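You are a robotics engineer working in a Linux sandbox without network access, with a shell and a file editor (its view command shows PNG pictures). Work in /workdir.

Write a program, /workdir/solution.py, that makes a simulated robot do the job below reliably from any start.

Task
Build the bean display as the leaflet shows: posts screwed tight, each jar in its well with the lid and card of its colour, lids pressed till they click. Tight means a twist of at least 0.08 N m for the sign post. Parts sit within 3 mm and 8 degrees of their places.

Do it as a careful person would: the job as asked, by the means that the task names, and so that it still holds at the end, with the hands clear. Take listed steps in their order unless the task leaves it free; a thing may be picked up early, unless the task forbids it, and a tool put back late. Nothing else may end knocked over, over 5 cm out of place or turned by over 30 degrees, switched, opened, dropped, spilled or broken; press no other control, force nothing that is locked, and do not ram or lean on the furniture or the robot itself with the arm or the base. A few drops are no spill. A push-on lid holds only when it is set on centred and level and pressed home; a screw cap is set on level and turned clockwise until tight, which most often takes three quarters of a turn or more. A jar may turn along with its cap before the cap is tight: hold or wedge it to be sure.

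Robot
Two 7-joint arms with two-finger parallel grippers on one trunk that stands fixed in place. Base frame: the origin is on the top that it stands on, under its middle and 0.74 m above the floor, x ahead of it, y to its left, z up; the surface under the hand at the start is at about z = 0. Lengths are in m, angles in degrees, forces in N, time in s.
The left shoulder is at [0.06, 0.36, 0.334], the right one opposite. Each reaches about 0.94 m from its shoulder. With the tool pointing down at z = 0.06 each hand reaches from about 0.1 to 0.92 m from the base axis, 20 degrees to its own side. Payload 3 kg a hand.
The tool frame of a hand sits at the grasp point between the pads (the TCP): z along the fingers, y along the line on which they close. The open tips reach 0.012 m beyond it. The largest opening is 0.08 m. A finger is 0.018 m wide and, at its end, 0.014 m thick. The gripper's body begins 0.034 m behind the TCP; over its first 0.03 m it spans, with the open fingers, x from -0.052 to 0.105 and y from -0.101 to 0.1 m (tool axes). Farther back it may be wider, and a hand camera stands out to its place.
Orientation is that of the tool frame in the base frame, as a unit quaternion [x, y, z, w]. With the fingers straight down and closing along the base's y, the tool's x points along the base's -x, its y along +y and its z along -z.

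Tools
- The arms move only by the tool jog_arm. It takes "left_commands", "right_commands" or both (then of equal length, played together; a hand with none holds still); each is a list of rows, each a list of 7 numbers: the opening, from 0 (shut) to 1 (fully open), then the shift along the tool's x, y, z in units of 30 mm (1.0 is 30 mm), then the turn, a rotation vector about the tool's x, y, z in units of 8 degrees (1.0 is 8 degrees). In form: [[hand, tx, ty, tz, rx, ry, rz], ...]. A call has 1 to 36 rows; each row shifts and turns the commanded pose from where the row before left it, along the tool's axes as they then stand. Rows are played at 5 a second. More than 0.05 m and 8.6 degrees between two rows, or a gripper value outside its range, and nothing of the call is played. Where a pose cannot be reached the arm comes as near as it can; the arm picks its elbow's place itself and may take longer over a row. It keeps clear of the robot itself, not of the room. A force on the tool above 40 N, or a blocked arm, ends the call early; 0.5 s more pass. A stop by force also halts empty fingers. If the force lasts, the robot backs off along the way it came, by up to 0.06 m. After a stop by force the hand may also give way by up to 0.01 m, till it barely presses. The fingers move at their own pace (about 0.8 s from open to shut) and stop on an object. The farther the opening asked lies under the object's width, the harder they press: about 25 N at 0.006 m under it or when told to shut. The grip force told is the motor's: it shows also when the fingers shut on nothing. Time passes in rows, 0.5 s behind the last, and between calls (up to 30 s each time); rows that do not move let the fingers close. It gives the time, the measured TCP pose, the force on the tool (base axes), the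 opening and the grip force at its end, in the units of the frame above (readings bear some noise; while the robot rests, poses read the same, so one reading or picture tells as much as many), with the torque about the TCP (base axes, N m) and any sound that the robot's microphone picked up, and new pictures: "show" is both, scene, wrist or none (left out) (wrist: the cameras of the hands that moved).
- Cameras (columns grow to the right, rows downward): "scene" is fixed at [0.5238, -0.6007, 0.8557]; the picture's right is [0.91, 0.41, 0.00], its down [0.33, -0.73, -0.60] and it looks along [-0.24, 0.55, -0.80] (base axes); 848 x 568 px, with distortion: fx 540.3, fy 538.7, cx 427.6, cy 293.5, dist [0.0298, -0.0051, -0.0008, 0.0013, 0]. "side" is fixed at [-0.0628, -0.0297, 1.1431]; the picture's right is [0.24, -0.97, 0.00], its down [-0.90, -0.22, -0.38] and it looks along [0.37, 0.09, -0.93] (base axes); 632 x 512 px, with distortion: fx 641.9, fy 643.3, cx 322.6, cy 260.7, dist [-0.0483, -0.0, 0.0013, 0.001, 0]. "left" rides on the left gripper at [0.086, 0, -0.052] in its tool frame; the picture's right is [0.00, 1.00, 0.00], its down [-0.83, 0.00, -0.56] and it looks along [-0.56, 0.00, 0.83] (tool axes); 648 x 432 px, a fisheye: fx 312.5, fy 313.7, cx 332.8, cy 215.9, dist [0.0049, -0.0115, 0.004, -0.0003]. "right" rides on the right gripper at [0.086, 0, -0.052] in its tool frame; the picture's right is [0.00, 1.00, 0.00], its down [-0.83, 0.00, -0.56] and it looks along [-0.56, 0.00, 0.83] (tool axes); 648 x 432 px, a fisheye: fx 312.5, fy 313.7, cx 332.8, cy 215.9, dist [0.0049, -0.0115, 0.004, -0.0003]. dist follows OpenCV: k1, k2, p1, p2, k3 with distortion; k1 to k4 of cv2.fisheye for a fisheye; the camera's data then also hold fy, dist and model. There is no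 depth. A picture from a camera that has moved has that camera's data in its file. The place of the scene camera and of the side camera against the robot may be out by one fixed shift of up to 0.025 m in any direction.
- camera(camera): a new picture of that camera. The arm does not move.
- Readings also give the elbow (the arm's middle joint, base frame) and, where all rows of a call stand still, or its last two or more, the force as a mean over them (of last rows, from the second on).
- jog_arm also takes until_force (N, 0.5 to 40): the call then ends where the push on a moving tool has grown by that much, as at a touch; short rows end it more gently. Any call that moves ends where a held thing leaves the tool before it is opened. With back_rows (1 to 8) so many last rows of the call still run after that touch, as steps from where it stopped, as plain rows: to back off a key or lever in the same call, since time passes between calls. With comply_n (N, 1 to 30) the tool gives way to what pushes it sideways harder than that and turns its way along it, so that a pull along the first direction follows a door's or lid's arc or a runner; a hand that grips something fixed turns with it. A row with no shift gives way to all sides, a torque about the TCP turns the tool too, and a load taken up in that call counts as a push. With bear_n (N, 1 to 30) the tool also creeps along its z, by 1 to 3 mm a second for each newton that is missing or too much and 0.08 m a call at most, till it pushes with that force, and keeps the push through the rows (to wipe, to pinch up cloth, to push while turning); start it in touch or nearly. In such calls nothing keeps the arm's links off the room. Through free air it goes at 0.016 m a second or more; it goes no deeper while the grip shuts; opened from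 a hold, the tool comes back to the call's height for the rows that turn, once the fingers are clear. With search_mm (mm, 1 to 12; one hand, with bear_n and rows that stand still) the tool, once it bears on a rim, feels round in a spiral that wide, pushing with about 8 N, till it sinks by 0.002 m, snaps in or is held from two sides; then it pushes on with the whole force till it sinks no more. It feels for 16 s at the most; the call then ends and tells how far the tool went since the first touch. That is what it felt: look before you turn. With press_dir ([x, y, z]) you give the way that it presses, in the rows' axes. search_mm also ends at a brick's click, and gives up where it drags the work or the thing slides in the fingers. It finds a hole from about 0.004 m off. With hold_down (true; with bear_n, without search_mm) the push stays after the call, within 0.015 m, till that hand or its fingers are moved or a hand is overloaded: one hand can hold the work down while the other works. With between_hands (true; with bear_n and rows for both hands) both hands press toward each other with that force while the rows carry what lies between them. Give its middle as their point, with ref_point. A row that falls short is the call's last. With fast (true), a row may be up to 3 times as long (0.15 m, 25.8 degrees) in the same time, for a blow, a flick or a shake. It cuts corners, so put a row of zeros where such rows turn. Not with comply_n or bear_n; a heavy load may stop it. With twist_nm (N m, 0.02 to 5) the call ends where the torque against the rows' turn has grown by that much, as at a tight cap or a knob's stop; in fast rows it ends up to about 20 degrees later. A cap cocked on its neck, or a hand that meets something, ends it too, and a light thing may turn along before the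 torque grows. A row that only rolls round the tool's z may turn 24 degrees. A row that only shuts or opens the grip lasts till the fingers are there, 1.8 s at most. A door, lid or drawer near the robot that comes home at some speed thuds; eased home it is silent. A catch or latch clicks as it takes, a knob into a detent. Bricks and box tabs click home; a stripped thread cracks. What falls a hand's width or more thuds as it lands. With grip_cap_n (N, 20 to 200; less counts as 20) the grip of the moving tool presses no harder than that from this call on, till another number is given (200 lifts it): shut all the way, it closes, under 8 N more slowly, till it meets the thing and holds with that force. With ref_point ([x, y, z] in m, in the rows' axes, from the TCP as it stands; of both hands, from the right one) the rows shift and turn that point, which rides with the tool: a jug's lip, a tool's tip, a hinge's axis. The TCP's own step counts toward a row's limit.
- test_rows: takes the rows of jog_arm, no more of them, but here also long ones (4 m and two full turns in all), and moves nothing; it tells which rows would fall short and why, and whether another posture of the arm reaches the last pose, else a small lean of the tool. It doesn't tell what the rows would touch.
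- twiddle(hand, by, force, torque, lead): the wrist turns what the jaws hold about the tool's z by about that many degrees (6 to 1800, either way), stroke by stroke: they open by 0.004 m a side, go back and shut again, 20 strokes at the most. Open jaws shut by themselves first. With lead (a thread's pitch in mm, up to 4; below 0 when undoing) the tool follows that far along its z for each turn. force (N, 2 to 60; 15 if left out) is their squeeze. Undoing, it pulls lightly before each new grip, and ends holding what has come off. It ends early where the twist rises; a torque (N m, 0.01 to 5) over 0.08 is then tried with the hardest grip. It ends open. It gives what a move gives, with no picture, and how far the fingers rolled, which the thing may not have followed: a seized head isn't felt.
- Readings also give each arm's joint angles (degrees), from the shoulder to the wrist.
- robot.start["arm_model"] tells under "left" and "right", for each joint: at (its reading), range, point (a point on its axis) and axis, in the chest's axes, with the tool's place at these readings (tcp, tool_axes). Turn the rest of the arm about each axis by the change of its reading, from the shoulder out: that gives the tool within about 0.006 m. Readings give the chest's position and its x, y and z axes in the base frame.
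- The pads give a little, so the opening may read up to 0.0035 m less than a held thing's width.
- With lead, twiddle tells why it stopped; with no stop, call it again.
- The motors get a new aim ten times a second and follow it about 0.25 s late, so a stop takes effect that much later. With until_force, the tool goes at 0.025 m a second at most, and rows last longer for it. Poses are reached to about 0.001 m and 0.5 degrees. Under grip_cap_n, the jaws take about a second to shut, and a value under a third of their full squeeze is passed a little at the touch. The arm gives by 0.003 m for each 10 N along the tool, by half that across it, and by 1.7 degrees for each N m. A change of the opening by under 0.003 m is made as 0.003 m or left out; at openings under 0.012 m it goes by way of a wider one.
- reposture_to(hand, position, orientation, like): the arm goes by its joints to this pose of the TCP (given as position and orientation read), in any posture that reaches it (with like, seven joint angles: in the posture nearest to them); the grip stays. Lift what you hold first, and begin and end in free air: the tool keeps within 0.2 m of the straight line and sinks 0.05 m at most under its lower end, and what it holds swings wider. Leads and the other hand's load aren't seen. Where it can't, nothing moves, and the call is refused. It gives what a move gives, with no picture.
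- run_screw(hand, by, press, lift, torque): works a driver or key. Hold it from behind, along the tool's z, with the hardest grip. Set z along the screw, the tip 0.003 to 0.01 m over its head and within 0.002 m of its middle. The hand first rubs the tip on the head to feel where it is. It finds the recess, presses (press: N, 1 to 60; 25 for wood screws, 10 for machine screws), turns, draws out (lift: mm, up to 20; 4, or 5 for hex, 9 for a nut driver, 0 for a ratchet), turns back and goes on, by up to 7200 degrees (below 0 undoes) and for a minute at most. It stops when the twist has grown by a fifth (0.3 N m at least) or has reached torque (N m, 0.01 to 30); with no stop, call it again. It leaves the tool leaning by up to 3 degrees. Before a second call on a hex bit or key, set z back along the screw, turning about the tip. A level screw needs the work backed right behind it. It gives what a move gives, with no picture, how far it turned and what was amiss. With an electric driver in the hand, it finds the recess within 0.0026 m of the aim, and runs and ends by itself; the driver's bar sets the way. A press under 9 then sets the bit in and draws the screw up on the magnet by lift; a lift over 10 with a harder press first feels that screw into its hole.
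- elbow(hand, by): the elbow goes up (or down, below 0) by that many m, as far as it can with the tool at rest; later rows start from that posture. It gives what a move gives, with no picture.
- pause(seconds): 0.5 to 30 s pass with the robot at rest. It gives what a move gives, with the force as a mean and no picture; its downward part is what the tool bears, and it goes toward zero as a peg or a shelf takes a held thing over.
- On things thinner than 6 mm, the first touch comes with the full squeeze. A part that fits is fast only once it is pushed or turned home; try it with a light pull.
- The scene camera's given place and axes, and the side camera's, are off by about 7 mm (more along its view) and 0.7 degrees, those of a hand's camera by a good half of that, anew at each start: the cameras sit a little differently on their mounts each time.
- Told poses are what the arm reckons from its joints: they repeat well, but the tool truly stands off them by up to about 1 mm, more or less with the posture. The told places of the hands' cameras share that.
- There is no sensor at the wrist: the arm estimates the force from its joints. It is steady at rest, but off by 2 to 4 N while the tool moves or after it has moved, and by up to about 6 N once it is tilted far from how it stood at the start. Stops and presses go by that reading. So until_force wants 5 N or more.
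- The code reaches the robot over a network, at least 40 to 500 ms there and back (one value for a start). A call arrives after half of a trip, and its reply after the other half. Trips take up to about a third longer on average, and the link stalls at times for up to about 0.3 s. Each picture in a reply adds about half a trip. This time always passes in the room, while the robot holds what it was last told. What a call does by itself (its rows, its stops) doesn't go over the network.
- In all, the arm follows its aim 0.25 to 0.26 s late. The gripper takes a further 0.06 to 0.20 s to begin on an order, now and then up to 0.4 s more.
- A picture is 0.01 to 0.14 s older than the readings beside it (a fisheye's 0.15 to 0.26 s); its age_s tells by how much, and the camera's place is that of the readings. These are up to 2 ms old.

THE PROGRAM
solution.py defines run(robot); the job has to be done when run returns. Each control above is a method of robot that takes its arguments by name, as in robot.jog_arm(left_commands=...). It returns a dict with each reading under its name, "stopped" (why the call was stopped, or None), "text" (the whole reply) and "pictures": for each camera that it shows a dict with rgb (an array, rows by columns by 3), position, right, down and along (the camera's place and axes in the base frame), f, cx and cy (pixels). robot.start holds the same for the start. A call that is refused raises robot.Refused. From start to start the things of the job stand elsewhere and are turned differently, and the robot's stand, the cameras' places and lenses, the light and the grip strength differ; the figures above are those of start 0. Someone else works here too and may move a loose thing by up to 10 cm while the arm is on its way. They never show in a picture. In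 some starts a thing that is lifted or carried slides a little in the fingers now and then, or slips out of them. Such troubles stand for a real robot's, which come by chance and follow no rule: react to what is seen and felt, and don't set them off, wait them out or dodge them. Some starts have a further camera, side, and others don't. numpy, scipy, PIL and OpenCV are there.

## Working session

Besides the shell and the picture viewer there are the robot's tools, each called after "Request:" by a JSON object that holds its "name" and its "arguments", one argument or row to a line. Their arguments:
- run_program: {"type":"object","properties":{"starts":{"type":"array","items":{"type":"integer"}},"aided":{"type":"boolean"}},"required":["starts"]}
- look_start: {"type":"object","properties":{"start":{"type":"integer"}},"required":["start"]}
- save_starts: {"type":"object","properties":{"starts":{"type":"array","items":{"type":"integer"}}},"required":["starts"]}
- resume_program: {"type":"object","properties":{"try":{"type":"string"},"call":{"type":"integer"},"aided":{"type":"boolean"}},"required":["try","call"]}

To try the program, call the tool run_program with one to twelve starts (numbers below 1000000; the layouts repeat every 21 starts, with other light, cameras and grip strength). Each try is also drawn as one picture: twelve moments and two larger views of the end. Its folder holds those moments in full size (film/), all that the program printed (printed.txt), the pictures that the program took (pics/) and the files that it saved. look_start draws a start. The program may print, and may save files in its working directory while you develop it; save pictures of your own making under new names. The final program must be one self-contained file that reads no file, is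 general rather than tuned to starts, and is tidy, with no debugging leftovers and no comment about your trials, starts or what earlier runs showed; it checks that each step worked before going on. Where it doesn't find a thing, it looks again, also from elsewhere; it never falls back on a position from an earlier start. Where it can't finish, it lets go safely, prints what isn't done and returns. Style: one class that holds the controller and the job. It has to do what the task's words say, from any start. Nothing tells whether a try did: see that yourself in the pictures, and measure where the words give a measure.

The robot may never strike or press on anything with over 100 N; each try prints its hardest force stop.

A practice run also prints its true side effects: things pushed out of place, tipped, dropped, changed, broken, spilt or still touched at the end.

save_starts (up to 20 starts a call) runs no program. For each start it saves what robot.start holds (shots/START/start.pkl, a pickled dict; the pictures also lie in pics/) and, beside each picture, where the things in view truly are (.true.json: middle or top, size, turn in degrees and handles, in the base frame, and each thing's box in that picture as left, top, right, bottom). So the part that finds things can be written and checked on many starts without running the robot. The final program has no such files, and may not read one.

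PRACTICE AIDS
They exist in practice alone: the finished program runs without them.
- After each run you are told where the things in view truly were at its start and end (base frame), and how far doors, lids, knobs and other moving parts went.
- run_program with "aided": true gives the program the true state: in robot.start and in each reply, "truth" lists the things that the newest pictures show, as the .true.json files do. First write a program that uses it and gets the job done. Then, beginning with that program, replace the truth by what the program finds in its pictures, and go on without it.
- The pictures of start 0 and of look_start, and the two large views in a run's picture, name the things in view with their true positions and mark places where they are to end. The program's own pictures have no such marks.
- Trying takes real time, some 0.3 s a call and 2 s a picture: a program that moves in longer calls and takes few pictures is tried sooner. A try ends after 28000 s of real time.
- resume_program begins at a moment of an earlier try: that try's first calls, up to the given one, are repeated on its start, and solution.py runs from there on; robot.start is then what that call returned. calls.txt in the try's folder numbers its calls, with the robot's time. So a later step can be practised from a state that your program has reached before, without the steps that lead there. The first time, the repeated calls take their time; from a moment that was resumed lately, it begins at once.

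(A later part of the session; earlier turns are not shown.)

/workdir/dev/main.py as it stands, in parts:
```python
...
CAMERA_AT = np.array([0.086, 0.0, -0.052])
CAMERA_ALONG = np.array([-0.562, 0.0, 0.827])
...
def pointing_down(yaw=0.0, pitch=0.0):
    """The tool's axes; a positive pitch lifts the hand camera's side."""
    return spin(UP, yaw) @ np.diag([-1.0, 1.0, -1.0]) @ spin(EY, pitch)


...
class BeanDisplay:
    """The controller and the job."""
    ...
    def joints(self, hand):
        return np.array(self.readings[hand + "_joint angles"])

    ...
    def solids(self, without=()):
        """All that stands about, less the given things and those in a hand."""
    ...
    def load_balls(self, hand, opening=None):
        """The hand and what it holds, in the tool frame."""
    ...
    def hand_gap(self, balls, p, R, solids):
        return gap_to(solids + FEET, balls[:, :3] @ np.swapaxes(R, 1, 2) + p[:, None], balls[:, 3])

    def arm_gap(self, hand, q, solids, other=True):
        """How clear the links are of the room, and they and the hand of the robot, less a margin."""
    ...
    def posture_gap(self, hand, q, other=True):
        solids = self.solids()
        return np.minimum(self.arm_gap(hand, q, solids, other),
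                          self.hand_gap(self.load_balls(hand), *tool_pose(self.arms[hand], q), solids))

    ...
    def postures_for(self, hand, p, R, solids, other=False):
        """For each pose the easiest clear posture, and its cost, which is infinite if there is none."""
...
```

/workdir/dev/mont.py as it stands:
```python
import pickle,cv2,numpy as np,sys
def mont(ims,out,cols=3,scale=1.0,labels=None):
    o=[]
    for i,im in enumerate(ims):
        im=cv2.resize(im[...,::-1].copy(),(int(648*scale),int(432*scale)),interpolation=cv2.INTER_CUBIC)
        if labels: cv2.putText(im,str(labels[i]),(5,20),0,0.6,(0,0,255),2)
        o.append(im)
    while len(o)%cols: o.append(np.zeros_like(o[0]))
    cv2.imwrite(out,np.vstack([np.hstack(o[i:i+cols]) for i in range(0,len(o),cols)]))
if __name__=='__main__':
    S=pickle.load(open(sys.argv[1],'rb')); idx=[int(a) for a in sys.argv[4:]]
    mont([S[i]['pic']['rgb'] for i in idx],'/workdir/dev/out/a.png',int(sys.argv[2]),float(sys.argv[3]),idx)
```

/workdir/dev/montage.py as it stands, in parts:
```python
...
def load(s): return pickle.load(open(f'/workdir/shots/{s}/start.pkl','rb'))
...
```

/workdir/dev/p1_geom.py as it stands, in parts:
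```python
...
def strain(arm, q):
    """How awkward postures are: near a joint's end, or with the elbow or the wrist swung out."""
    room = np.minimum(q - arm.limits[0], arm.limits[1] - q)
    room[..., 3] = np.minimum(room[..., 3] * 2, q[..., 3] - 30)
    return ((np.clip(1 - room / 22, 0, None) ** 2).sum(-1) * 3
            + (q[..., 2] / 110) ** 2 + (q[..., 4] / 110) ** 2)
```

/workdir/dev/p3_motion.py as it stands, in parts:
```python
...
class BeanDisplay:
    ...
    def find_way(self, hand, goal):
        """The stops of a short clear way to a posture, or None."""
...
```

Request:
{"name": "run_program", "arguments": {
  "starts": [1,2,3,4,5,6,7,8,9,10],
  "aided": true
}}

```text
start 1: the program ran to its end; ended at 90 s after 52 calls; force stops 0; side effects: none; picture: runs/008_start1/film.png
truly, at the start (base frame, m): house blend jar middle [0.422, -0.103, 0.031], turned -26.0 degrees; house blend card middle [0.327, -0.455, 0.028], turned -90.0 degrees; highland coffee jar middle [0.132, -0.091, 0.031], turned 37.0 degrees; highland coffee card middle [0.327, -0.375, 0.028], turned -90.0 degrees; filter coffee jar middle [0.09, 0.108, 0.031], turned 43.0 degrees; filter coffee card middle [0.383, -0.455, 0.028], turned -90.0 degrees; valley coffee jar middle [0.591, 0.149, 0.031], turned 179.0 degrees; valley coffee card middle [0.383, -0.375, 0.028], turned -90.0 degrees; brass finial middle [0.133, 0.207, 0.013], turned 75.0 degrees; brass finial middle [0.086, 0.021, 0.013], turned 157.0 degrees; header sign middle [0.355, -0.104, 0.023], turned -89.0 degrees; jar lid middle [0.246, -0.377, 0.008], turned -133.0 degrees; jar lid middle [0.446, -0.408, 0.008], turned 89.0 degrees; jar lid middle [0.462, -0.512, 0.008], turned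 10.0 degrees; jar lid middle [0.42, -0.247, 0.008], turned 63.0 degrees; sign post middle [0.428, 0.061, 0.09], turned -102.0 degrees
truly, at the end (base frame, m): house blend jar middle [0.422, -0.103, 0.031], turned -26.0 degrees; house blend card middle [0.327, -0.455, 0.028], turned -90.0 degrees; highland coffee jar middle [0.132, -0.091, 0.031], turned 37.0 degrees; highland coffee card middle [0.327, -0.375, 0.028], turned -90.0 degrees; filter coffee jar middle [0.09, 0.108, 0.031], turned 43.0 degrees; filter coffee card middle [0.383, -0.455, 0.028], turned -90.0 degrees; valley coffee jar middle [0.591, 0.149, 0.031], turned 179.0 degrees; valley coffee card middle [0.383, -0.375, 0.028], turned -90.0 degrees; brass finial middle [0.133, 0.207, 0.013], turned 75.0 degrees; brass finial middle [0.086, 0.021, 0.013], turned 157.0 degrees; header sign middle [0.355, -0.104, 0.023], turned -89.0 degrees; jar lid middle [0.246, -0.377, 0.008], turned -133.0 degrees; jar lid middle [0.446, -0.408, 0.008], turned 89.0 degrees; jar lid middle [0.462, -0.512, 0.008], turned 10.0 degrees; jar lid middle [0.42, -0.247, 0.008], turned 63.0 degrees; sign post middle [0.428, 0.061, 0.09], turned -102.0 degrees
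18 89.5

start 2: the program ran to its end; ended at 15 s after 9 calls; force stops 0; side effects: none; picture: runs/008_start2/film.png
truly, at the start (base frame, m): house blend jar middle [0.51, 0.16, 0.031], turned 0.0 degrees; house blend card middle [0.299, -0.505, 0.028], turned -75.0 degrees; highland coffee jar middle [0.063, 0.108, 0.031], turned 153.0 degrees; highland coffee card middle [0.278, -0.428, 0.028], turned -75.0 degrees; filter coffee jar middle [0.413, 0.147, 0.031], turned -180.0 degrees; filter coffee card middle [0.353, -0.49, 0.028], turned -75.0 degrees; valley coffee jar middle [0.148, 0.074, 0.031], turned -145.0 degrees; valley coffee card middle [0.332, -0.413, 0.028], turned -75.0 degrees; brass finial middle [0.425, 0.046, 0.013], turned 9.0 degrees; brass finial middle [0.419, -0.267, 0.013], turned -172.0 degrees; header sign middle [0.368, -0.161, 0.023], turned -91.0 degrees; jar lid middle [0.14, -0.529, 0.008], turned -155.0 degrees; jar lid middle [0.44, -0.097, 0.008], turned -94.0 degrees; jar lid middle [0.458, -0.419, 0.008], turned 8.0 degrees; jar lid middle [0.463, -0.505, 0.008], turned -5.0 degrees; sign post middle [0.314, 0.158, 0.09], turned -89.0 degrees
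truly, at the end (base frame, m): house blend jar middle [0.51, 0.16, 0.031], turned 0.0 degrees; house blend card middle [0.299, -0.505, 0.028], turned -75.0 degrees; highland coffee jar middle [0.063, 0.108, 0.031], turned 153.0 degrees; highland coffee card middle [0.278, -0.428, 0.028], turned -75.0 degrees; filter coffee jar middle [0.413, 0.147, 0.031], turned -180.0 degrees; filter coffee card middle [0.353, -0.49, 0.028], turned -75.0 degrees; valley coffee jar middle [0.148, 0.074, 0.031], turned -145.0 degrees; valley coffee card middle [0.332, -0.413, 0.028], turned -75.0 degrees; brass finial middle [0.425, 0.046, 0.013], turned 9.0 degrees; brass finial middle [0.419, -0.267, 0.013], turned -172.0 degrees; header sign middle [0.368, -0.161, 0.023], turned -91.0 degrees; jar lid middle [0.14, -0.529, 0.008], turned -155.0 degrees; jar lid middle [0.44, -0.097, 0.008], turned -94.0 degrees; jar lid middle [0.458, -0.419, 0.008], turned 8.0 degrees; jar lid middle [0.463, -0.505, 0.008], turned -5.0 degrees; sign post middle [0.314, 0.158, 0.09], turned -89.0 degrees
Traceback (most recent call last):
  File "solution.py", line 556, in run
    look(hand,base+along*(0.27/along[2]),R,f'cal {yaw2} {pitch2}')
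    ~~~~^^^^^^^^^^^^^^^^^^^^^^^^^^^^^^^^^^^^^^^^^^^^^^^^^^^^^^^^^^
  File "solution.py", line 541, in look
    b.travel(hand,q[0])
    ~~~~~~~~^^^^^^^^^^^
  File "solution.py", line 501, in travel
    self.follow(hand, stops)
    ~~~~~~~~~~~^^^^^^^^^^^^^
  File "solution.py", line 505, in follow
    raise Trouble(f"no clear way for the {hand} arm")
<run_path>.Trouble: no clear way for the right arm
2 15.3

start 3: the program ran to its end; ended at 82 s after 50 calls; force stops 0; side effects: none; picture: runs/008_start3/film.png
truly, at the start (base frame, m): house blend jar middle [0.389, 0.049, 0.031], turned -150.0 degrees; house blend card middle [0.289, -0.499, 0.028], turned -96.0 degrees; highland coffee jar middle [0.178, 0.257, 0.031], turned 179.0 degrees; highland coffee card middle [0.297, -0.42, 0.028], turned -96.0 degrees; filter coffee jar middle [0.032, 0.211, 0.031], turned 51.0 degrees; filter coffee card middle [0.344, -0.505, 0.028], turned -96.0 degrees; valley coffee jar middle [0.008, 0.099, 0.031], turned 118.0 degrees; valley coffee card middle [0.352, -0.425, 0.028], turned -96.0 degrees; brass finial middle [0.094, -0.082, 0.013], turned -1.0 degrees; brass finial middle [0.281, 0.349, 0.013], turned -133.0 degrees; header sign middle [0.314, -0.123, 0.023], turned -91.0 degrees; jar lid middle [0.199, -0.506, 0.008], turned -163.0 degrees; jar lid middle [0.379, -0.038, 0.008], turned -160.0 degrees; jar lid middle [0.195, -0.382, 0.008], turned -24.0 degrees; jar lid middle [0.376, -0.329, 0.008], turned 12.0 degrees; sign post middle [0.262, 0.187, 0.09], turned -84.0 degrees
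truly, at the end (base frame, m): house blend jar middle [0.389, 0.049, 0.031], turned -150.0 degrees; house blend card middle [0.289, -0.499, 0.028], turned -96.0 degrees; highland coffee jar middle [0.178, 0.257, 0.031], turned 179.0 degrees; highland coffee card middle [0.297, -0.42, 0.028], turned -96.0 degrees; filter coffee jar middle [0.032, 0.211, 0.031], turned 51.0 degrees; filter coffee card middle [0.344, -0.505, 0.028], turned -96.0 degrees; valley coffee jar middle [0.008, 0.099, 0.031], turned 118.0 degrees; valley coffee card middle [0.352, -0.425, 0.028], turned -96.0 degrees; brass finial middle [0.094, -0.082, 0.013], turned -1.0 degrees; brass finial middle [0.281, 0.349, 0.013], turned -133.0 degrees; header sign middle [0.314, -0.123, 0.023], turned -91.0 degrees; jar lid middle [0.199, -0.506, 0.008], turned -163.0 degrees; jar lid middle [0.379, -0.038, 0.008], turned -160.0 degrees; jar lid middle [0.195, -0.382, 0.008], turned -24.0 degrees; jar lid middle [0.376, -0.329, 0.008], turned 12.0 degrees; sign post middle [0.262, 0.187, 0.09], turned -84.0 degrees
18 82.2

start 4: the program ran to its end; ended at 110 s after 53 calls; force stops 0; side effects: none; picture: runs/008_start4/film.png
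truly, at the start (base frame, m): house blend jar middle [0.388, 0.266, 0.031], turned -125.0 degrees; house blend card middle [0.279, -0.522, 0.028], turned -90.0 degrees; highland coffee jar middle [0.106, 0.063, 0.031], turned 131.0 degrees; highland coffee card middle [0.278, -0.442, 0.028], turned -90.0 degrees; filter coffee jar middle [0.071, 0.203, 0.031], turned 0.0 degrees; filter coffee card middle [0.335, -0.521, 0.028], turned -90.0 degrees; valley coffee jar middle [0.229, 0.081, 0.031], turned 61.0 degrees; valley coffee card middle [0.334, -0.441, 0.028], turned -90.0 degrees; brass finial middle [0.398, -0.398, 0.013], turned 176.0 degrees; brass finial middle [0.468, -0.003, 0.013], turned 31.0 degrees; header sign middle [0.358, -0.178, 0.023], turned -89.0 degrees; jar lid middle [0.127, -0.576, 0.008], turned -1.0 degrees; jar lid middle [0.458, -0.159, 0.008], turned -16.0 degrees; jar lid middle [0.462, -0.499, 0.008], turned 139.0 degrees; jar lid middle [0.438, -0.247, 0.008], turned -120.0 degrees; sign post middle [0.366, 0.115, 0.09], turned -74.0 degrees
truly, at the end (base frame, m): house blend jar middle [0.388, 0.266, 0.031], turned -125.0 degrees; house blend card middle [0.279, -0.522, 0.028], turned -90.0 degrees; highland coffee jar middle [0.106, 0.063, 0.031], turned 131.0 degrees; highland coffee card middle [0.278, -0.442, 0.028], turned -90.0 degrees; filter coffee jar middle [0.071, 0.203, 0.031], turned 0.0 degrees; filter coffee card middle [0.335, -0.521, 0.028], turned -90.0 degrees; valley coffee jar middle [0.229, 0.081, 0.031], turned 61.0 degrees; valley coffee card middle [0.334, -0.441, 0.028], turned -90.0 degrees; brass finial middle [0.398, -0.398, 0.013], turned 176.0 degrees; brass finial middle [0.468, -0.003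, 0.013], turned 31.0 degrees; header sign middle [0.358, -0.178, 0.023], turned -89.0 degrees; jar lid middle [0.127, -0.576, 0.008], turned -1.0 degrees; jar lid middle [0.458, -0.159, 0.008], turned -16.0 degrees; jar lid middle [0.462, -0.499, 0.008], turned 139.0 degrees; jar lid middle [0.438, -0.247, 0.008], turned -120.0 degrees; sign post middle [0.366, 0.115, 0.09], turned -74.0 degrees
17 109.6

start 5: the program ran to its end; ended at 91 s after 53 calls; force stops 0; side effects: none; picture: runs/008_start5/film.png
truly, at the start (base frame, m): house blend jar middle [0.113, 0.106, 0.031], turned 15.0 degrees; house blend card middle [0.328, -0.49, 0.028], turned -91.0 degrees; highland coffee jar middle [0.238, 0.091, 0.031], turned 140.0 degrees; highland coffee card middle [0.329, -0.41, 0.028], turned -91.0 degrees; filter coffee jar middle [0.421, -0.105, 0.031], turned 0.0 degrees; filter coffee card middle [0.384, -0.492, 0.028], turned -91.0 degrees; valley coffee jar middle [0.267, 0.243, 0.031], turned 79.0 degrees; valley coffee card middle [0.385, -0.412, 0.028], turned -91.0 degrees; brass finial middle [0.461, 0.111, 0.013], turned 179.0 degrees; brass finial middle [0.093, -0.103, 0.013], turned -45.0 degrees; header sign middle [0.354, -0.162, 0.023], turned -91.0 degrees; jar lid middle [0.274, -0.603, 0.008], turned -99.0 degrees; jar lid middle [0.445, -0.004, 0.008], turned 51.0 degrees; jar lid middle [0.112, -0.225, 0.008], turned -66.0 degrees; jar lid middle [0.451, -0.282, 0.008], turned -21.0 degrees; sign post middle [0.398, 0.145, 0.09], turned -90.0 degrees
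truly, at the end (base frame, m): house blend jar middle [0.113, 0.106, 0.031], turned 15.0 degrees; house blend card middle [0.328, -0.49, 0.028], turned -91.0 degrees; highland coffee jar middle [0.238, 0.091, 0.031], turned 140.0 degrees; highland coffee card middle [0.329, -0.41, 0.028], turned -91.0 degrees; filter coffee jar middle [0.421, -0.105, 0.031], turned 0.0 degrees; filter coffee card middle [0.384, -0.492, 0.028], turned -91.0 degrees; valley coffee jar middle [0.267, 0.243, 0.031], turned 79.0 degrees; valley coffee card middle [0.385, -0.412, 0.028], turned -91.0 degrees; brass finial middle [0.461, 0.111, 0.013], turned 179.0 degrees; brass finial middle [0.093, -0.103, 0.013], turned -45.0 degrees; header sign middle [0.354, -0.162, 0.023], turned -91.0 degrees; jar lid middle [0.274, -0.603, 0.008], turned -99.0 degrees; jar lid middle [0.445, -0.004, 0.008], turned 51.0 degrees; jar lid middle [0.112, -0.225, 0.008], turned -66.0 degrees; jar lid middle [0.451, -0.282, 0.008], turned -21.0 degrees; sign post middle [0.398, 0.145, 0.09], turned -90.0 degrees
17 90.7

start 6: the program ran to its end; ended at 14 s after 8 calls; force stops 0; side effects: none; picture: runs/008_start6/film.png
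truly, at the start (base frame, m): house blend jar middle [0.254, 0.079, 0.031], turned 146.0 degrees; house blend card middle [0.292, -0.5, 0.028], turned -95.0 degrees; highland coffee jar middle [0.126, -0.207, 0.031], turned 125.0 degrees; highland coffee card middle [0.298, -0.421, 0.028], turned -95.0 degrees; filter coffee jar middle [0.195, 0.198, 0.031], turned -64.0 degrees; filter coffee card middle [0.348, -0.505, 0.028], turned -95.0 degrees; valley coffee jar middle [0.342, 0.288, 0.031], turned 114.0 degrees; valley coffee card middle [0.354, -0.425, 0.028], turned -95.0 degrees; brass finial middle [0.147, 0.029, 0.013], turned 19.0 degrees; brass finial middle [0.505, 0.136, 0.013], turned 107.0 degrees; header sign middle [0.355, -0.147, 0.023], turned -90.0 degrees; jar lid middle [0.142, -0.461, 0.008], turned -2.0 degrees; jar lid middle [0.419, -0.103, 0.008], turned -177.0 degrees; jar lid middle [0.439, -0.349, 0.008], turned 164.0 degrees; jar lid middle [0.424, -0.528, 0.008], turned 18.0 degrees; sign post middle [0.375, 0.195, 0.09], turned -87.0 degrees
truly, at the end (base frame, m): house blend jar middle [0.254, 0.079, 0.031], turned 146.0 degrees; house blend card middle [0.292, -0.5, 0.028], turned -95.0 degrees; highland coffee jar middle [0.126, -0.207, 0.031], turned 125.0 degrees; highland coffee card middle [0.298, -0.421, 0.028], turned -95.0 degrees; filter coffee jar middle [0.195, 0.198, 0.031], turned -64.0 degrees; filter coffee card middle [0.348, -0.505, 0.028], turned -95.0 degrees; valley coffee jar middle [0.342, 0.288, 0.031], turned 114.0 degrees; valley coffee card middle [0.354, -0.425, 0.028], turned -95.0 degrees; brass finial middle [0.147, 0.029, 0.013], turned 19.0 degrees; brass finial middle [0.505, 0.136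, 0.013], turned 107.0 degrees; header sign middle [0.355, -0.147, 0.023], turned -90.0 degrees; jar lid middle [0.142, -0.461, 0.008], turned -2.0 degrees; jar lid middle [0.419, -0.103, 0.008], turned -177.0 degrees; jar lid middle [0.439, -0.349, 0.008], turned 164.0 degrees; jar lid middle [0.424, -0.528, 0.008], turned 18.0 degrees; sign post middle [0.375, 0.195, 0.09], turned -87.0 degrees
Traceback (most recent call last):
  File "solution.py", line 556, in run
    look(hand,base+along*(0.27/along[2]),R,f'cal {yaw2} {pitch2}')
    ~~~~^^^^^^^^^^^^^^^^^^^^^^^^^^^^^^^^^^^^^^^^^^^^^^^^^^^^^^^^^^
  File "solution.py", line 541, in look
    b.travel(hand,q[0])
    ~~~~~~~~^^^^^^^^^^^
  File "solution.py", line 501, in travel
    self.follow(hand, stops)
    ~~~~~~~~~~~^^^^^^^^^^^^^
  File "solution.py", line 505, in follow
    raise Trouble(f"no clear way for the {hand} arm")
<run_path>.Trouble: no clear way for the right arm
2 14.3

start 7: the program ran to its end; ended at 21 s after 11 calls; force stops 0; side effects: none; picture: runs/008_start7/film.png
truly, at the start (base frame, m): house blend jar middle [0.074, -0.194, 0.031], turned -64.0 degrees; house blend card middle [0.382, -0.509, 0.028], turned -105.0 degrees; highland coffee jar middle [0.441, -0.029, 0.031], turned -133.0 degrees; highland coffee card middle [0.403, -0.432, 0.028], turned -105.0 degrees; filter coffee jar middle [0.532, 0.134, 0.031], turned 27.0 degrees; filter coffee card middle [0.436, -0.524, 0.028], turned -105.0 degrees; valley coffee jar middle [0.267, 0.105, 0.031], turned -41.0 degrees; valley coffee card middle [0.457, -0.447, 0.028], turned -105.0 degrees; brass finial middle [0.48, -0.164, 0.013], turned -165.0 degrees; brass finial middle [0.1, 0.234, 0.013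], turned -75.0 degrees; header sign middle [0.357, -0.169, 0.023], turned -87.0 degrees; jar lid middle [0.169, -0.508, 0.008], turned 16.0 degrees; jar lid middle [0.418, -0.185, 0.008], turned -96.0 degrees; jar lid middle [0.265, -0.419, 0.008], turned -125.0 degrees; jar lid middle [0.464, -0.316, 0.008], turned 163.0 degrees; sign post middle [0.403, 0.123, 0.09], turned -85.0 degrees
truly, at the end (base frame, m): house blend jar middle [0.074, -0.194, 0.031], turned -64.0 degrees; house blend card middle [0.382, -0.509, 0.028], turned -105.0 degrees; highland coffee jar middle [0.441, -0.029, 0.031], turned -133.0 degrees; highland coffee card middle [0.403, -0.432, 0.028], turned -105.0 degrees; filter coffee jar middle [0.532, 0.134, 0.031], turned 27.0 degrees; filter coffee card middle [0.436, -0.524, 0.028], turned -105.0 degrees; valley coffee jar middle [0.267, 0.105, 0.031], turned -41.0 degrees; valley coffee card middle [0.457, -0.447, 0.028], turned -105.0 degrees; brass finial middle [0.48, -0.164, 0.013], turned -165.0 degrees; brass finial middle [0.1, 0.234, 0.013], turned -75.0 degrees; header sign middle [0.357, -0.169, 0.023], turned -87.0 degrees; jar lid middle [0.169, -0.508, 0.008], turned 16.0 degrees; jar lid middle [0.418, -0.185, 0.008], turned -96.0 degrees; jar lid middle [0.265, -0.419, 0.008], turned -125.0 degrees; jar lid middle [0.464, -0.316, 0.008], turned 163.0 degrees; sign post middle [0.403, 0.123, 0.09], turned -85.0 degrees
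Traceback (most recent call last):
  File "solution.py", line 556, in run
    look(hand,base+along*(0.27/along[2]),R,f'cal {yaw2} {pitch2}')
    ~~~~^^^^^^^^^^^^^^^^^^^^^^^^^^^^^^^^^^^^^^^^^^^^^^^^^^^^^^^^^^
  File "solution.py", line 541, in look
    b.travel(hand,q[0])
    ~~~~~~~~^^^^^^^^^^^
  File "solution.py", line 501, in travel
    self.follow(hand, stops)
    ~~~~~~~~~~~^^^^^^^^^^^^^
  File "solution.py", line 505, in follow
    raise Trouble(f"no clear way for the {hand} arm")
<run_path>.Trouble: no clear way for the right arm
2 21.0

start 8: the program ran to its end; ended at 64 s after 40 calls; force stops 0; side effects: none; picture: runs/008_start8/film.png
truly, at the start (base frame, m): house blend jar middle [0.046, 0.209, 0.031], turned 25.0 degrees; house blend card middle [0.352, -0.399, 0.028], turned -85.0 degrees; highland coffee jar middle [0.135, 0.191, 0.031], turned -71.0 degrees; highland coffee card middle [0.345, -0.319, 0.028], turned -85.0 degrees; filter coffee jar middle [0.117, 0.103, 0.031], turned 2.0 degrees; filter coffee card middle [0.408, -0.394, 0.028], turned -85.0 degrees; valley coffee jar middle [0.324, 0.259, 0.031], turned -88.0 degrees; valley coffee card middle [0.401, -0.314, 0.028], turned -85.0 degrees; brass finial middle [0.441, -0.1, 0.013], turned -27.0 degrees; brass finial middle [0.428, 0.126, 0.013], turned -66.0 degrees; header sign middle [0.354, 0.003, 0.023], turned -91.0 degrees; jar lid middle [0.25, -0.426, 0.008], turned 152.0 degrees; jar lid middle [0.447, 0.045, 0.008], turned -146.0 degrees; jar lid middle [0.216, -0.311, 0.008], turned -19.0 degrees; jar lid middle [0.447, -0.168, 0.008], turned -154.0 degrees; sign post middle [0.428, 0.269, 0.09], turned -73.0 degrees
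truly, at the end (base frame, m): house blend jar middle [0.046, 0.209, 0.031], turned 25.0 degrees; house blend card middle [0.352, -0.399, 0.028], turned -85.0 degrees; highland coffee jar middle [0.135, 0.191, 0.031], turned -71.0 degrees; highland coffee card middle [0.345, -0.319, 0.028], turned -85.0 degrees; filter coffee jar middle [0.117, 0.103, 0.031], turned 2.0 degrees; filter coffee card middle [0.408, -0.394, 0.028], turned -85.0 degrees; valley coffee jar middle [0.324, 0.259, 0.031], turned -88.0 degrees; valley coffee card middle [0.401, -0.314, 0.028], turned -85.0 degrees; brass finial middle [0.441, -0.1, 0.013], turned -27.0 degrees; brass finial middle [0.428, 0.126, 0.013], turned -66.0 degrees; header sign middle [0.354, 0.003, 0.023], turned -91.0 degrees; jar lid middle [0.25, -0.426, 0.008], turned 152.0 degrees; jar lid middle [0.447, 0.045, 0.008], turned -146.0 degrees; jar lid middle [0.216, -0.311, 0.008], turned -19.0 degrees; jar lid middle [0.447, -0.168, 0.008], turned -154.0 degrees; sign post middle [0.428, 0.269, 0.09], turned -73.0 degrees
18 64.0

start 9: the program ran to its end; ended at 73 s after 40 calls; force stops 0; side effects: none; picture: runs/008_start9/film.png
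truly, at the start (base frame, m): house blend jar middle [0.219, 0.355, 0.031], turned -33.0 degrees; house blend card middle [0.272, -0.392, 0.028], turned -92.0 degrees; highland coffee jar middle [0.011, 0.098, 0.031], turned 72.0 degrees; highland coffee card middle [0.275, -0.312, 0.028], turned -92.0 degrees; filter coffee jar middle [0.341, 0.332, 0.031], turned 79.0 degrees; filter coffee card middle [0.328, -0.393, 0.028], turned -92.0 degrees; valley coffee jar middle [0.171, 0.253, 0.031], turned -70.0 degrees; valley coffee card middle [0.331, -0.313, 0.028], turned -92.0 degrees; brass finial middle [0.425, 0.002, 0.013], turned -94.0 degrees; brass finial middle [0.089, 0.195, 0.013], turned -36.0 degrees; header sign middle [0.318, -0.002, 0.023], turned -83.0 degrees; jar lid middle [0.195, -0.502, 0.008], turned -76.0 degrees; jar lid middle [0.411, -0.187, 0.008], turned -103.0 degrees; jar lid middle [0.297, -0.514, 0.008], turned 100.0 degrees; jar lid middle [0.502, -0.334, 0.008], turned 117.0 degrees; sign post middle [0.412, 0.189, 0.09], turned -98.0 degrees
truly, at the end (base frame, m): house blend jar middle [0.219, 0.355, 0.031], turned -33.0 degrees; house blend card middle [0.272, -0.392, 0.028], turned -92.0 degrees; highland coffee jar middle [0.011, 0.098, 0.031], turned 72.0 degrees; highland coffee card middle [0.275, -0.312, 0.028], turned -92.0 degrees; filter coffee jar middle [0.341, 0.332, 0.031], turned 79.0 degrees; filter coffee card middle [0.328, -0.393, 0.028], turned -92.0 degrees; valley coffee jar middle [0.171, 0.253, 0.031], turned -70.0 degrees; valley coffee card middle [0.331, -0.313, 0.028], turned -92.0 degrees; brass finial middle [0.425, 0.002, 0.013], turned -94.0 degrees; brass finial middle [0.089, 0.195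, 0.013], turned -36.0 degrees; header sign middle [0.318, -0.002, 0.023], turned -83.0 degrees; jar lid middle [0.195, -0.502, 0.008], turned -76.0 degrees; jar lid middle [0.411, -0.187, 0.008], turned -103.0 degrees; jar lid middle [0.297, -0.514, 0.008], turned 100.0 degrees; jar lid middle [0.502, -0.334, 0.008], turned 117.0 degrees; sign post middle [0.412, 0.189, 0.09], turned -98.0 degrees
18 72.6

start 10: the program ran to its end; ended at 71 s after 39 calls; force stops 0; side effects: none; picture: runs/008_start10/film.png
truly, at the start (base frame, m): house blend jar middle [0.302, 0.3, 0.031], turned -167.0 degrees; house blend card middle [0.305, -0.4, 0.028], turned -90.0 degrees; highland coffee jar middle [0.043, 0.184, 0.031], turned -29.0 degrees; highland coffee card middle [0.306, -0.32, 0.028], turned -90.0 degrees; filter coffee jar middle [0.102, 0.095, 0.031], turned 164.0 degrees; filter coffee card middle [0.361, -0.4, 0.028], turned -90.0 degrees; valley coffee jar middle [0.254, 0.189, 0.031], turned 4.0 degrees; valley coffee card middle [0.362, -0.32, 0.028], turned -90.0 degrees; brass finial middle [0.535, 0.209, 0.013], turned 1.0 degrees; brass finial middle [0.44, 0.009, 0.013], turned -167.0 degrees; header sign middle [0.369, -0.072, 0.023], turned -96.0 degrees; jar lid middle [0.463, -0.383, 0.008], turned 172.0 degrees; jar lid middle [0.449, -0.257, 0.008], turned -77.0 degrees; jar lid middle [0.198, -0.429, 0.008], turned -13.0 degrees; jar lid middle [0.11, -0.231, 0.008], turned 59.0 degrees; sign post middle [0.452, 0.215, 0.09], turned -86.0 degrees
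truly, at the end (base frame, m): house blend jar middle [0.302, 0.3, 0.031], turned -167.0 degrees; house blend card middle [0.305, -0.4, 0.028], turned -90.0 degrees; highland coffee jar middle [0.043, 0.184, 0.031], turned -29.0 degrees; highland coffee card middle [0.306, -0.32, 0.028], turned -90.0 degrees; filter coffee jar middle [0.102, 0.095, 0.031], turned 164.0 degrees; filter coffee card middle [0.361, -0.4, 0.028], turned -90.0 degrees; valley coffee jar middle [0.254, 0.189, 0.031], turned 4.0 degrees; valley coffee card middle [0.362, -0.32, 0.028], turned -90.0 degrees; brass finial middle [0.535, 0.209, 0.013], turned 1.0 degrees; brass finial middle [0.44, 0.009, 0.013], turned -167.0 degrees; header sign middle [0.369, -0.072, 0.023], turned -96.0 degrees; jar lid middle [0.463, -0.383, 0.008], turned 172.0 degrees; jar lid middle [0.449, -0.257, 0.008], turned -77.0 degrees; jar lid middle [0.198, -0.429, 0.008], turned -13.0 degrees; jar lid middle [0.11, -0.231, 0.008], turned 59.0 degrees; sign post middle [0.452, 0.215, 0.09], turned -86.0 degrees
18 70.9
```

```bash
cd /workdir; cat runs/008_start2/log.txt runs/008_start4/log.txt; cat > dev/t.py <<'E'
import sys;sys.path.insert(0,'/workdir/dev')
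from main import *
import pickle,time
np.set_printoptions(precision=3,suppress=True,linewidth=200)
st=pickle.load(open('shots/2/start.pkl','rb'))
b=BeanDisplay(Record(start=st))
S=pickle.load(open('runs/008_start2/shots.pkl','rb'));b.readings.update(S[-1]['read'])
base=np.array([.255,-.161,.028]);b.base=Record(p=base)
R=pointing_down(0,0);along=R@CAMERA_ALONG;p=base+along*(0.27/along[2])-R@CAMERA_AT
q,c=b.postures_for('right',p[None],R[None],b.solids());print(p,q,c,b.joints('right'))
print(b.posture_gap('right',q),b.arm_gap('right',q,b.solids()),b.hand_gap(b.load_balls('right'),p[None],R[None],b.solids()))
E
python3 dev/t.py
```

```text
right first 7.5 [-0.4 -0.2 -0.3] [-2.3 -0.   2.2  0.1  0.3  0.1 -0.2]
base [ 0.25060223 -0.17271234  0.028     ]
right cal -50 10 12.1 [-0.2 -0.1  0.1] [-1.7 -2.5  1.3 -0.1  1.6  2.3 -1.2]
no posture right cal 0 0
right first 9.9 [-0.6  0.2 -0.5] [-2.2 -0.1  2.2  0.2  0.3 -0.1 -0.3]
base [ 0.252 -0.172  0.028]
right cal -50 10 15.6 [ 0.2 -0.7 -0.4] [-2.2 -2.7  1.8 -0.2  1.9  2.8 -1.6]
no posture right cal 0 0
right cal 60 8 27.6 [-0.1 -0.1 -0. ] [ 2.9  5.2 -2.   0.5 -2.6 -4.5  3. ]
right cal 120 12 37.1 [-0.2 -0.3 -0.2] [ 0.6 -0.9 -0.6 -0.  -0.6  0.8  0.5]
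right survey 0 42.9 [ 0.5  0.  -0.3] [-0.3  0.1  0.2 -0.   0.2  0.  -0.4]
right survey 1 46.8 [0.2 0.2 0. ] [ 0.5  0.1 -0.4 -0.  -0.2  0.   0.1]
right survey 2 51.8 [ 0.3 -0.1 -0.4] [ 12.2   0.2 -12.1  -0.1   0.2   0.   -0.3]
right survey 3 56.9 [ 0.1  0.3 -0.5] [ 1.3 -0.1 -1.3  0.  -0.1 -0.1  0.5]
left first 64.1 [-0.  -0.1  0.3] [-0.3 -0.   0.4  0.  -0.3 -0.2  0.1]
left cal 50 10 74.8 [ 0.3 -0.2 -0.4] [-0.9 -0.3  0.9  0.1 -0.2 -0.4  0.2]
left cal 0 0 81.9 [-0.1  0.1  0.5] [ 0.3 -0.1 -0.3 -0.   0.  -0.   0.1]
left cal -60 8 87.9 [0.1 0.4 0.1] [ 2.3 -0.  -2.3 -0.   0.1  0.1 -0.1]
left cal -120 12 91.9 [ 0.3 -0.   0.2] [-6.4 -0.2  6.5  0.2 -1.2 -0.2  0.8]
left survey 0 96.5 [-0.   0.1  0.3] [-0.3 -0.2  0.2  0.   0.2  0.  -0.3]
left survey 1 102.2 [ 0.  -0.4 -0.4] [-0.2  0.2  0.2 -0.3  0.1  0.3 -0. ]
left survey 2 105.6 [-0.2  0.1 -0.2] [ 7.6 -0.1 -7.8  0.2  0.4 -0.2 -0.5]
left survey 3 109.6 [0.1 0.3 0.5] [ 0.  -0.2 -0.   0.1 -0.1 -0.1  0.2]
[ 0.158 -0.161  0.246] [[117.411 -96.    -56.312 171.    -56.985  99.764 112.289]] [inf] [ -4.  -70.6  55.5 169.2  61.4  82.6  53.7]
[0.01] [0.01] [0.054]
```

```bash
cd /workdir && cat >> dev/t.py <<'E'
R=pointing_down(60,8);along=R@CAMERA_ALONG;p=base+along*(0.27/along[2])-R@CAMERA_AT
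q,c=b.postures_for('right',p[None],R[None],b.solids());print(p,q,c,b.joints('right'))
print(b.posture_gap('right',q),b.posture_gap('right',b.joints('right')[None]),strain(b.arms['right'],b.joints('right')))
print(b.posture_gap('right',np.linspace(b.joints('right'),q[0],12)))
print(b.arms['right'].limits)
t=time.time();print(b.find_way('right',q[0]),time.time()-t)
E
python3 dev/t.py
```

```text
[ 0.158 -0.161  0.246] [[117.411 -96.    -56.312 171.    -56.985  99.764 112.289]] [inf] [ -4.  -70.6  55.5 169.2  61.4  82.6  53.7]
[0.01] [0.01] [0.054]
[ 0.228 -0.209  0.235] [[-13.951 -90.275  61.475 169.887  54.566  98.416 -65.885]] [3.545] [ -4.  -70.6  55.5 169.2  61.4  82.6  53.7]
[0.019] [0.039] 1.5191909090909057
[0.039 0.038 0.038 0.038 0.039 0.039 0.032 0.019 0.01  0.008 0.011 0.019]
[[-164.  -99. -164.    6. -164.  -33. -209.]
 [ 164.   99.  164.  174.  164.  179.  119.]]
[array([-20.22 , -69.929,  46.831, 154.291,  45.555,  93.679,  -5.195]), array([-36.44 , -69.258,  38.162, 139.382,  29.71 , 104.757, -64.089]), array([-13.951, -90.275,  61.475, 169.887,  54.566,  98.416, -65.885])] 1.07354736328125
```

```bash
cd /workdir
cat > dev/t.py <<'E'
import sys;sys.path.insert(0,'/workdir/dev')
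from cam import *
from mont import mont
import glob
np.set_printoptions(precision=3,suppress=True,linewidth=200)
ims=[];lab=[]
for f in sorted(glob.glob('runs/00[78]_*/shots.pkl')):
    S=pickle.load(open(f,'rb'))
    for h in('right','left'):
        g=[];m=[]
        for s in S:
            if s['cam']!=h: continue
            im=s['pic']['rgb'].astype(float)
            b=im[418:430,40:110].reshape(-1,3).mean(0)
            g.append([b[0]/b[1],b[2]/b[1],b[1]])
            c=im[20:280:4,80:570:4].reshape(-1,3)+1
            m.append([np.median(c[:,0]/c[:,1]),np.median(c[:,2]/c[:,1]),np.median(c[:,1])])
        if g: print(f[5:17],h,'body',np.mean(g,0),np.std(g,0),'med',np.mean(m,0),np.std(m,0))
    ims.append(S[0]['pic']['rgb']);lab.append(f[9:17])
mont(ims,'dev/out/a.png',4,.7,lab)
E
python3 dev/t.py
```

```text
007_start0/s right body [  1.012   1.002 156.438] [ 0.007  0.008 24.62 ] med [  1.029   0.965 135.1  ] [ 0.007  0.014 17.114]
007_start0/s left body [  0.993   1.031 161.183] [ 0.003  0.011 24.463] med [  1.013   0.985 127.9  ] [ 0.009  0.006 21.893]
007_start15/ right body [  1.015   0.983 142.735] [ 0.004  0.007 24.328] med [  1.028   0.953 117.4  ] [ 0.007  0.013 12.816]
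007_start15/ left body [  1.019   1.016 150.545] [ 0.006  0.008 23.608] med [  1.035   0.983 109.6  ] [ 0.005  0.004 17.437]
008_start1/s right body [  0.993   0.96  137.744] [ 0.005  0.008 30.838] med [ 1.009  0.908 98.   ] [ 0.006  0.008 18.227]
008_start1/s left body [  0.996   0.992 143.261] [ 0.002  0.006 17.833] med [  1.016   0.929 100.   ] [ 0.005  0.005 20.859]
008_start10/ right body [  1.026   0.989 123.313] [ 0.005  0.009 26.54 ] med [ 1.038  0.958 93.444] [ 0.006  0.009 12.312]
008_start10/ left body [  0.993   1.02  147.026] [ 0.003  0.012 19.262] med [  1.001   0.99  115.889] [ 0.004  0.002 16.306]
008_start2/s right body [  1.013   0.987 170.216] [0.001 0.008 3.683] med [  1.034   0.943 133.   ] [0.002 0.006 7.   ]
008_start3/s right body [  1.019   0.973 136.534] [ 0.009  0.009 22.367] med [ 1.041  0.932 96.889] [ 0.005  0.007 13.404]
008_start3/s left body [  1.035   0.971 174.873] [ 0.006  0.006 14.463] med [  1.064   0.923 119.889] [ 0.007  0.005 14.776]
008_start4/s right body [  1.024   0.958 133.843] [ 0.001  0.006 20.958] med [  1.037   0.903 133.125] [ 0.004  0.006 13.214]
008_start4/s left body [  1.002   0.974 158.81 ] [ 0.002  0.005 20.799] med [  1.015   0.916 135.222] [ 0.002  0.005 22.175]
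008_start5/s right body [  1.037   0.957 152.043] [ 0.012  0.012 23.828] med [  1.069   0.898 132.375] [ 0.006  0.008 17.349]
008_start5/s left body [  1.021   0.967 171.147] [ 0.006  0.007 15.2  ] med [  1.055   0.903 142.222] [ 0.004  0.004 13.431]
008_start6/s right body [  1.007   1.    187.16 ] [0.002 0.002 1.424] med [  1.028   0.939 132.5  ] [0.001 0.003 9.5  ]
008_start7/s right body [  1.038   0.966 161.071] [0.001 0.008 9.715] med [  1.065   0.919 138.   ] [ 0.004  0.007 24.   ]
008_start8/s right body [  1.035   0.96  157.19 ] [ 0.011  0.008 28.98 ] med [  1.066   0.9   102.556] [0.005 0.006 9.118]
008_start8/s left body [  1.039   0.97  140.362] [ 0.007  0.007 15.29 ] med [  1.076   0.902 108.111] [ 0.006  0.003 14.051]
008_start9/s right body [  1.017   0.969 155.655] [ 0.005  0.008 24.378] med [  1.032   0.931 103.111] [ 0.003  0.007 10.63 ]
008_start9/s left body [  1.02    0.966 162.158] [ 0.003  0.006 18.263] med [  1.04    0.917 102.778] [ 0.003  0.004 14.14 ]
```

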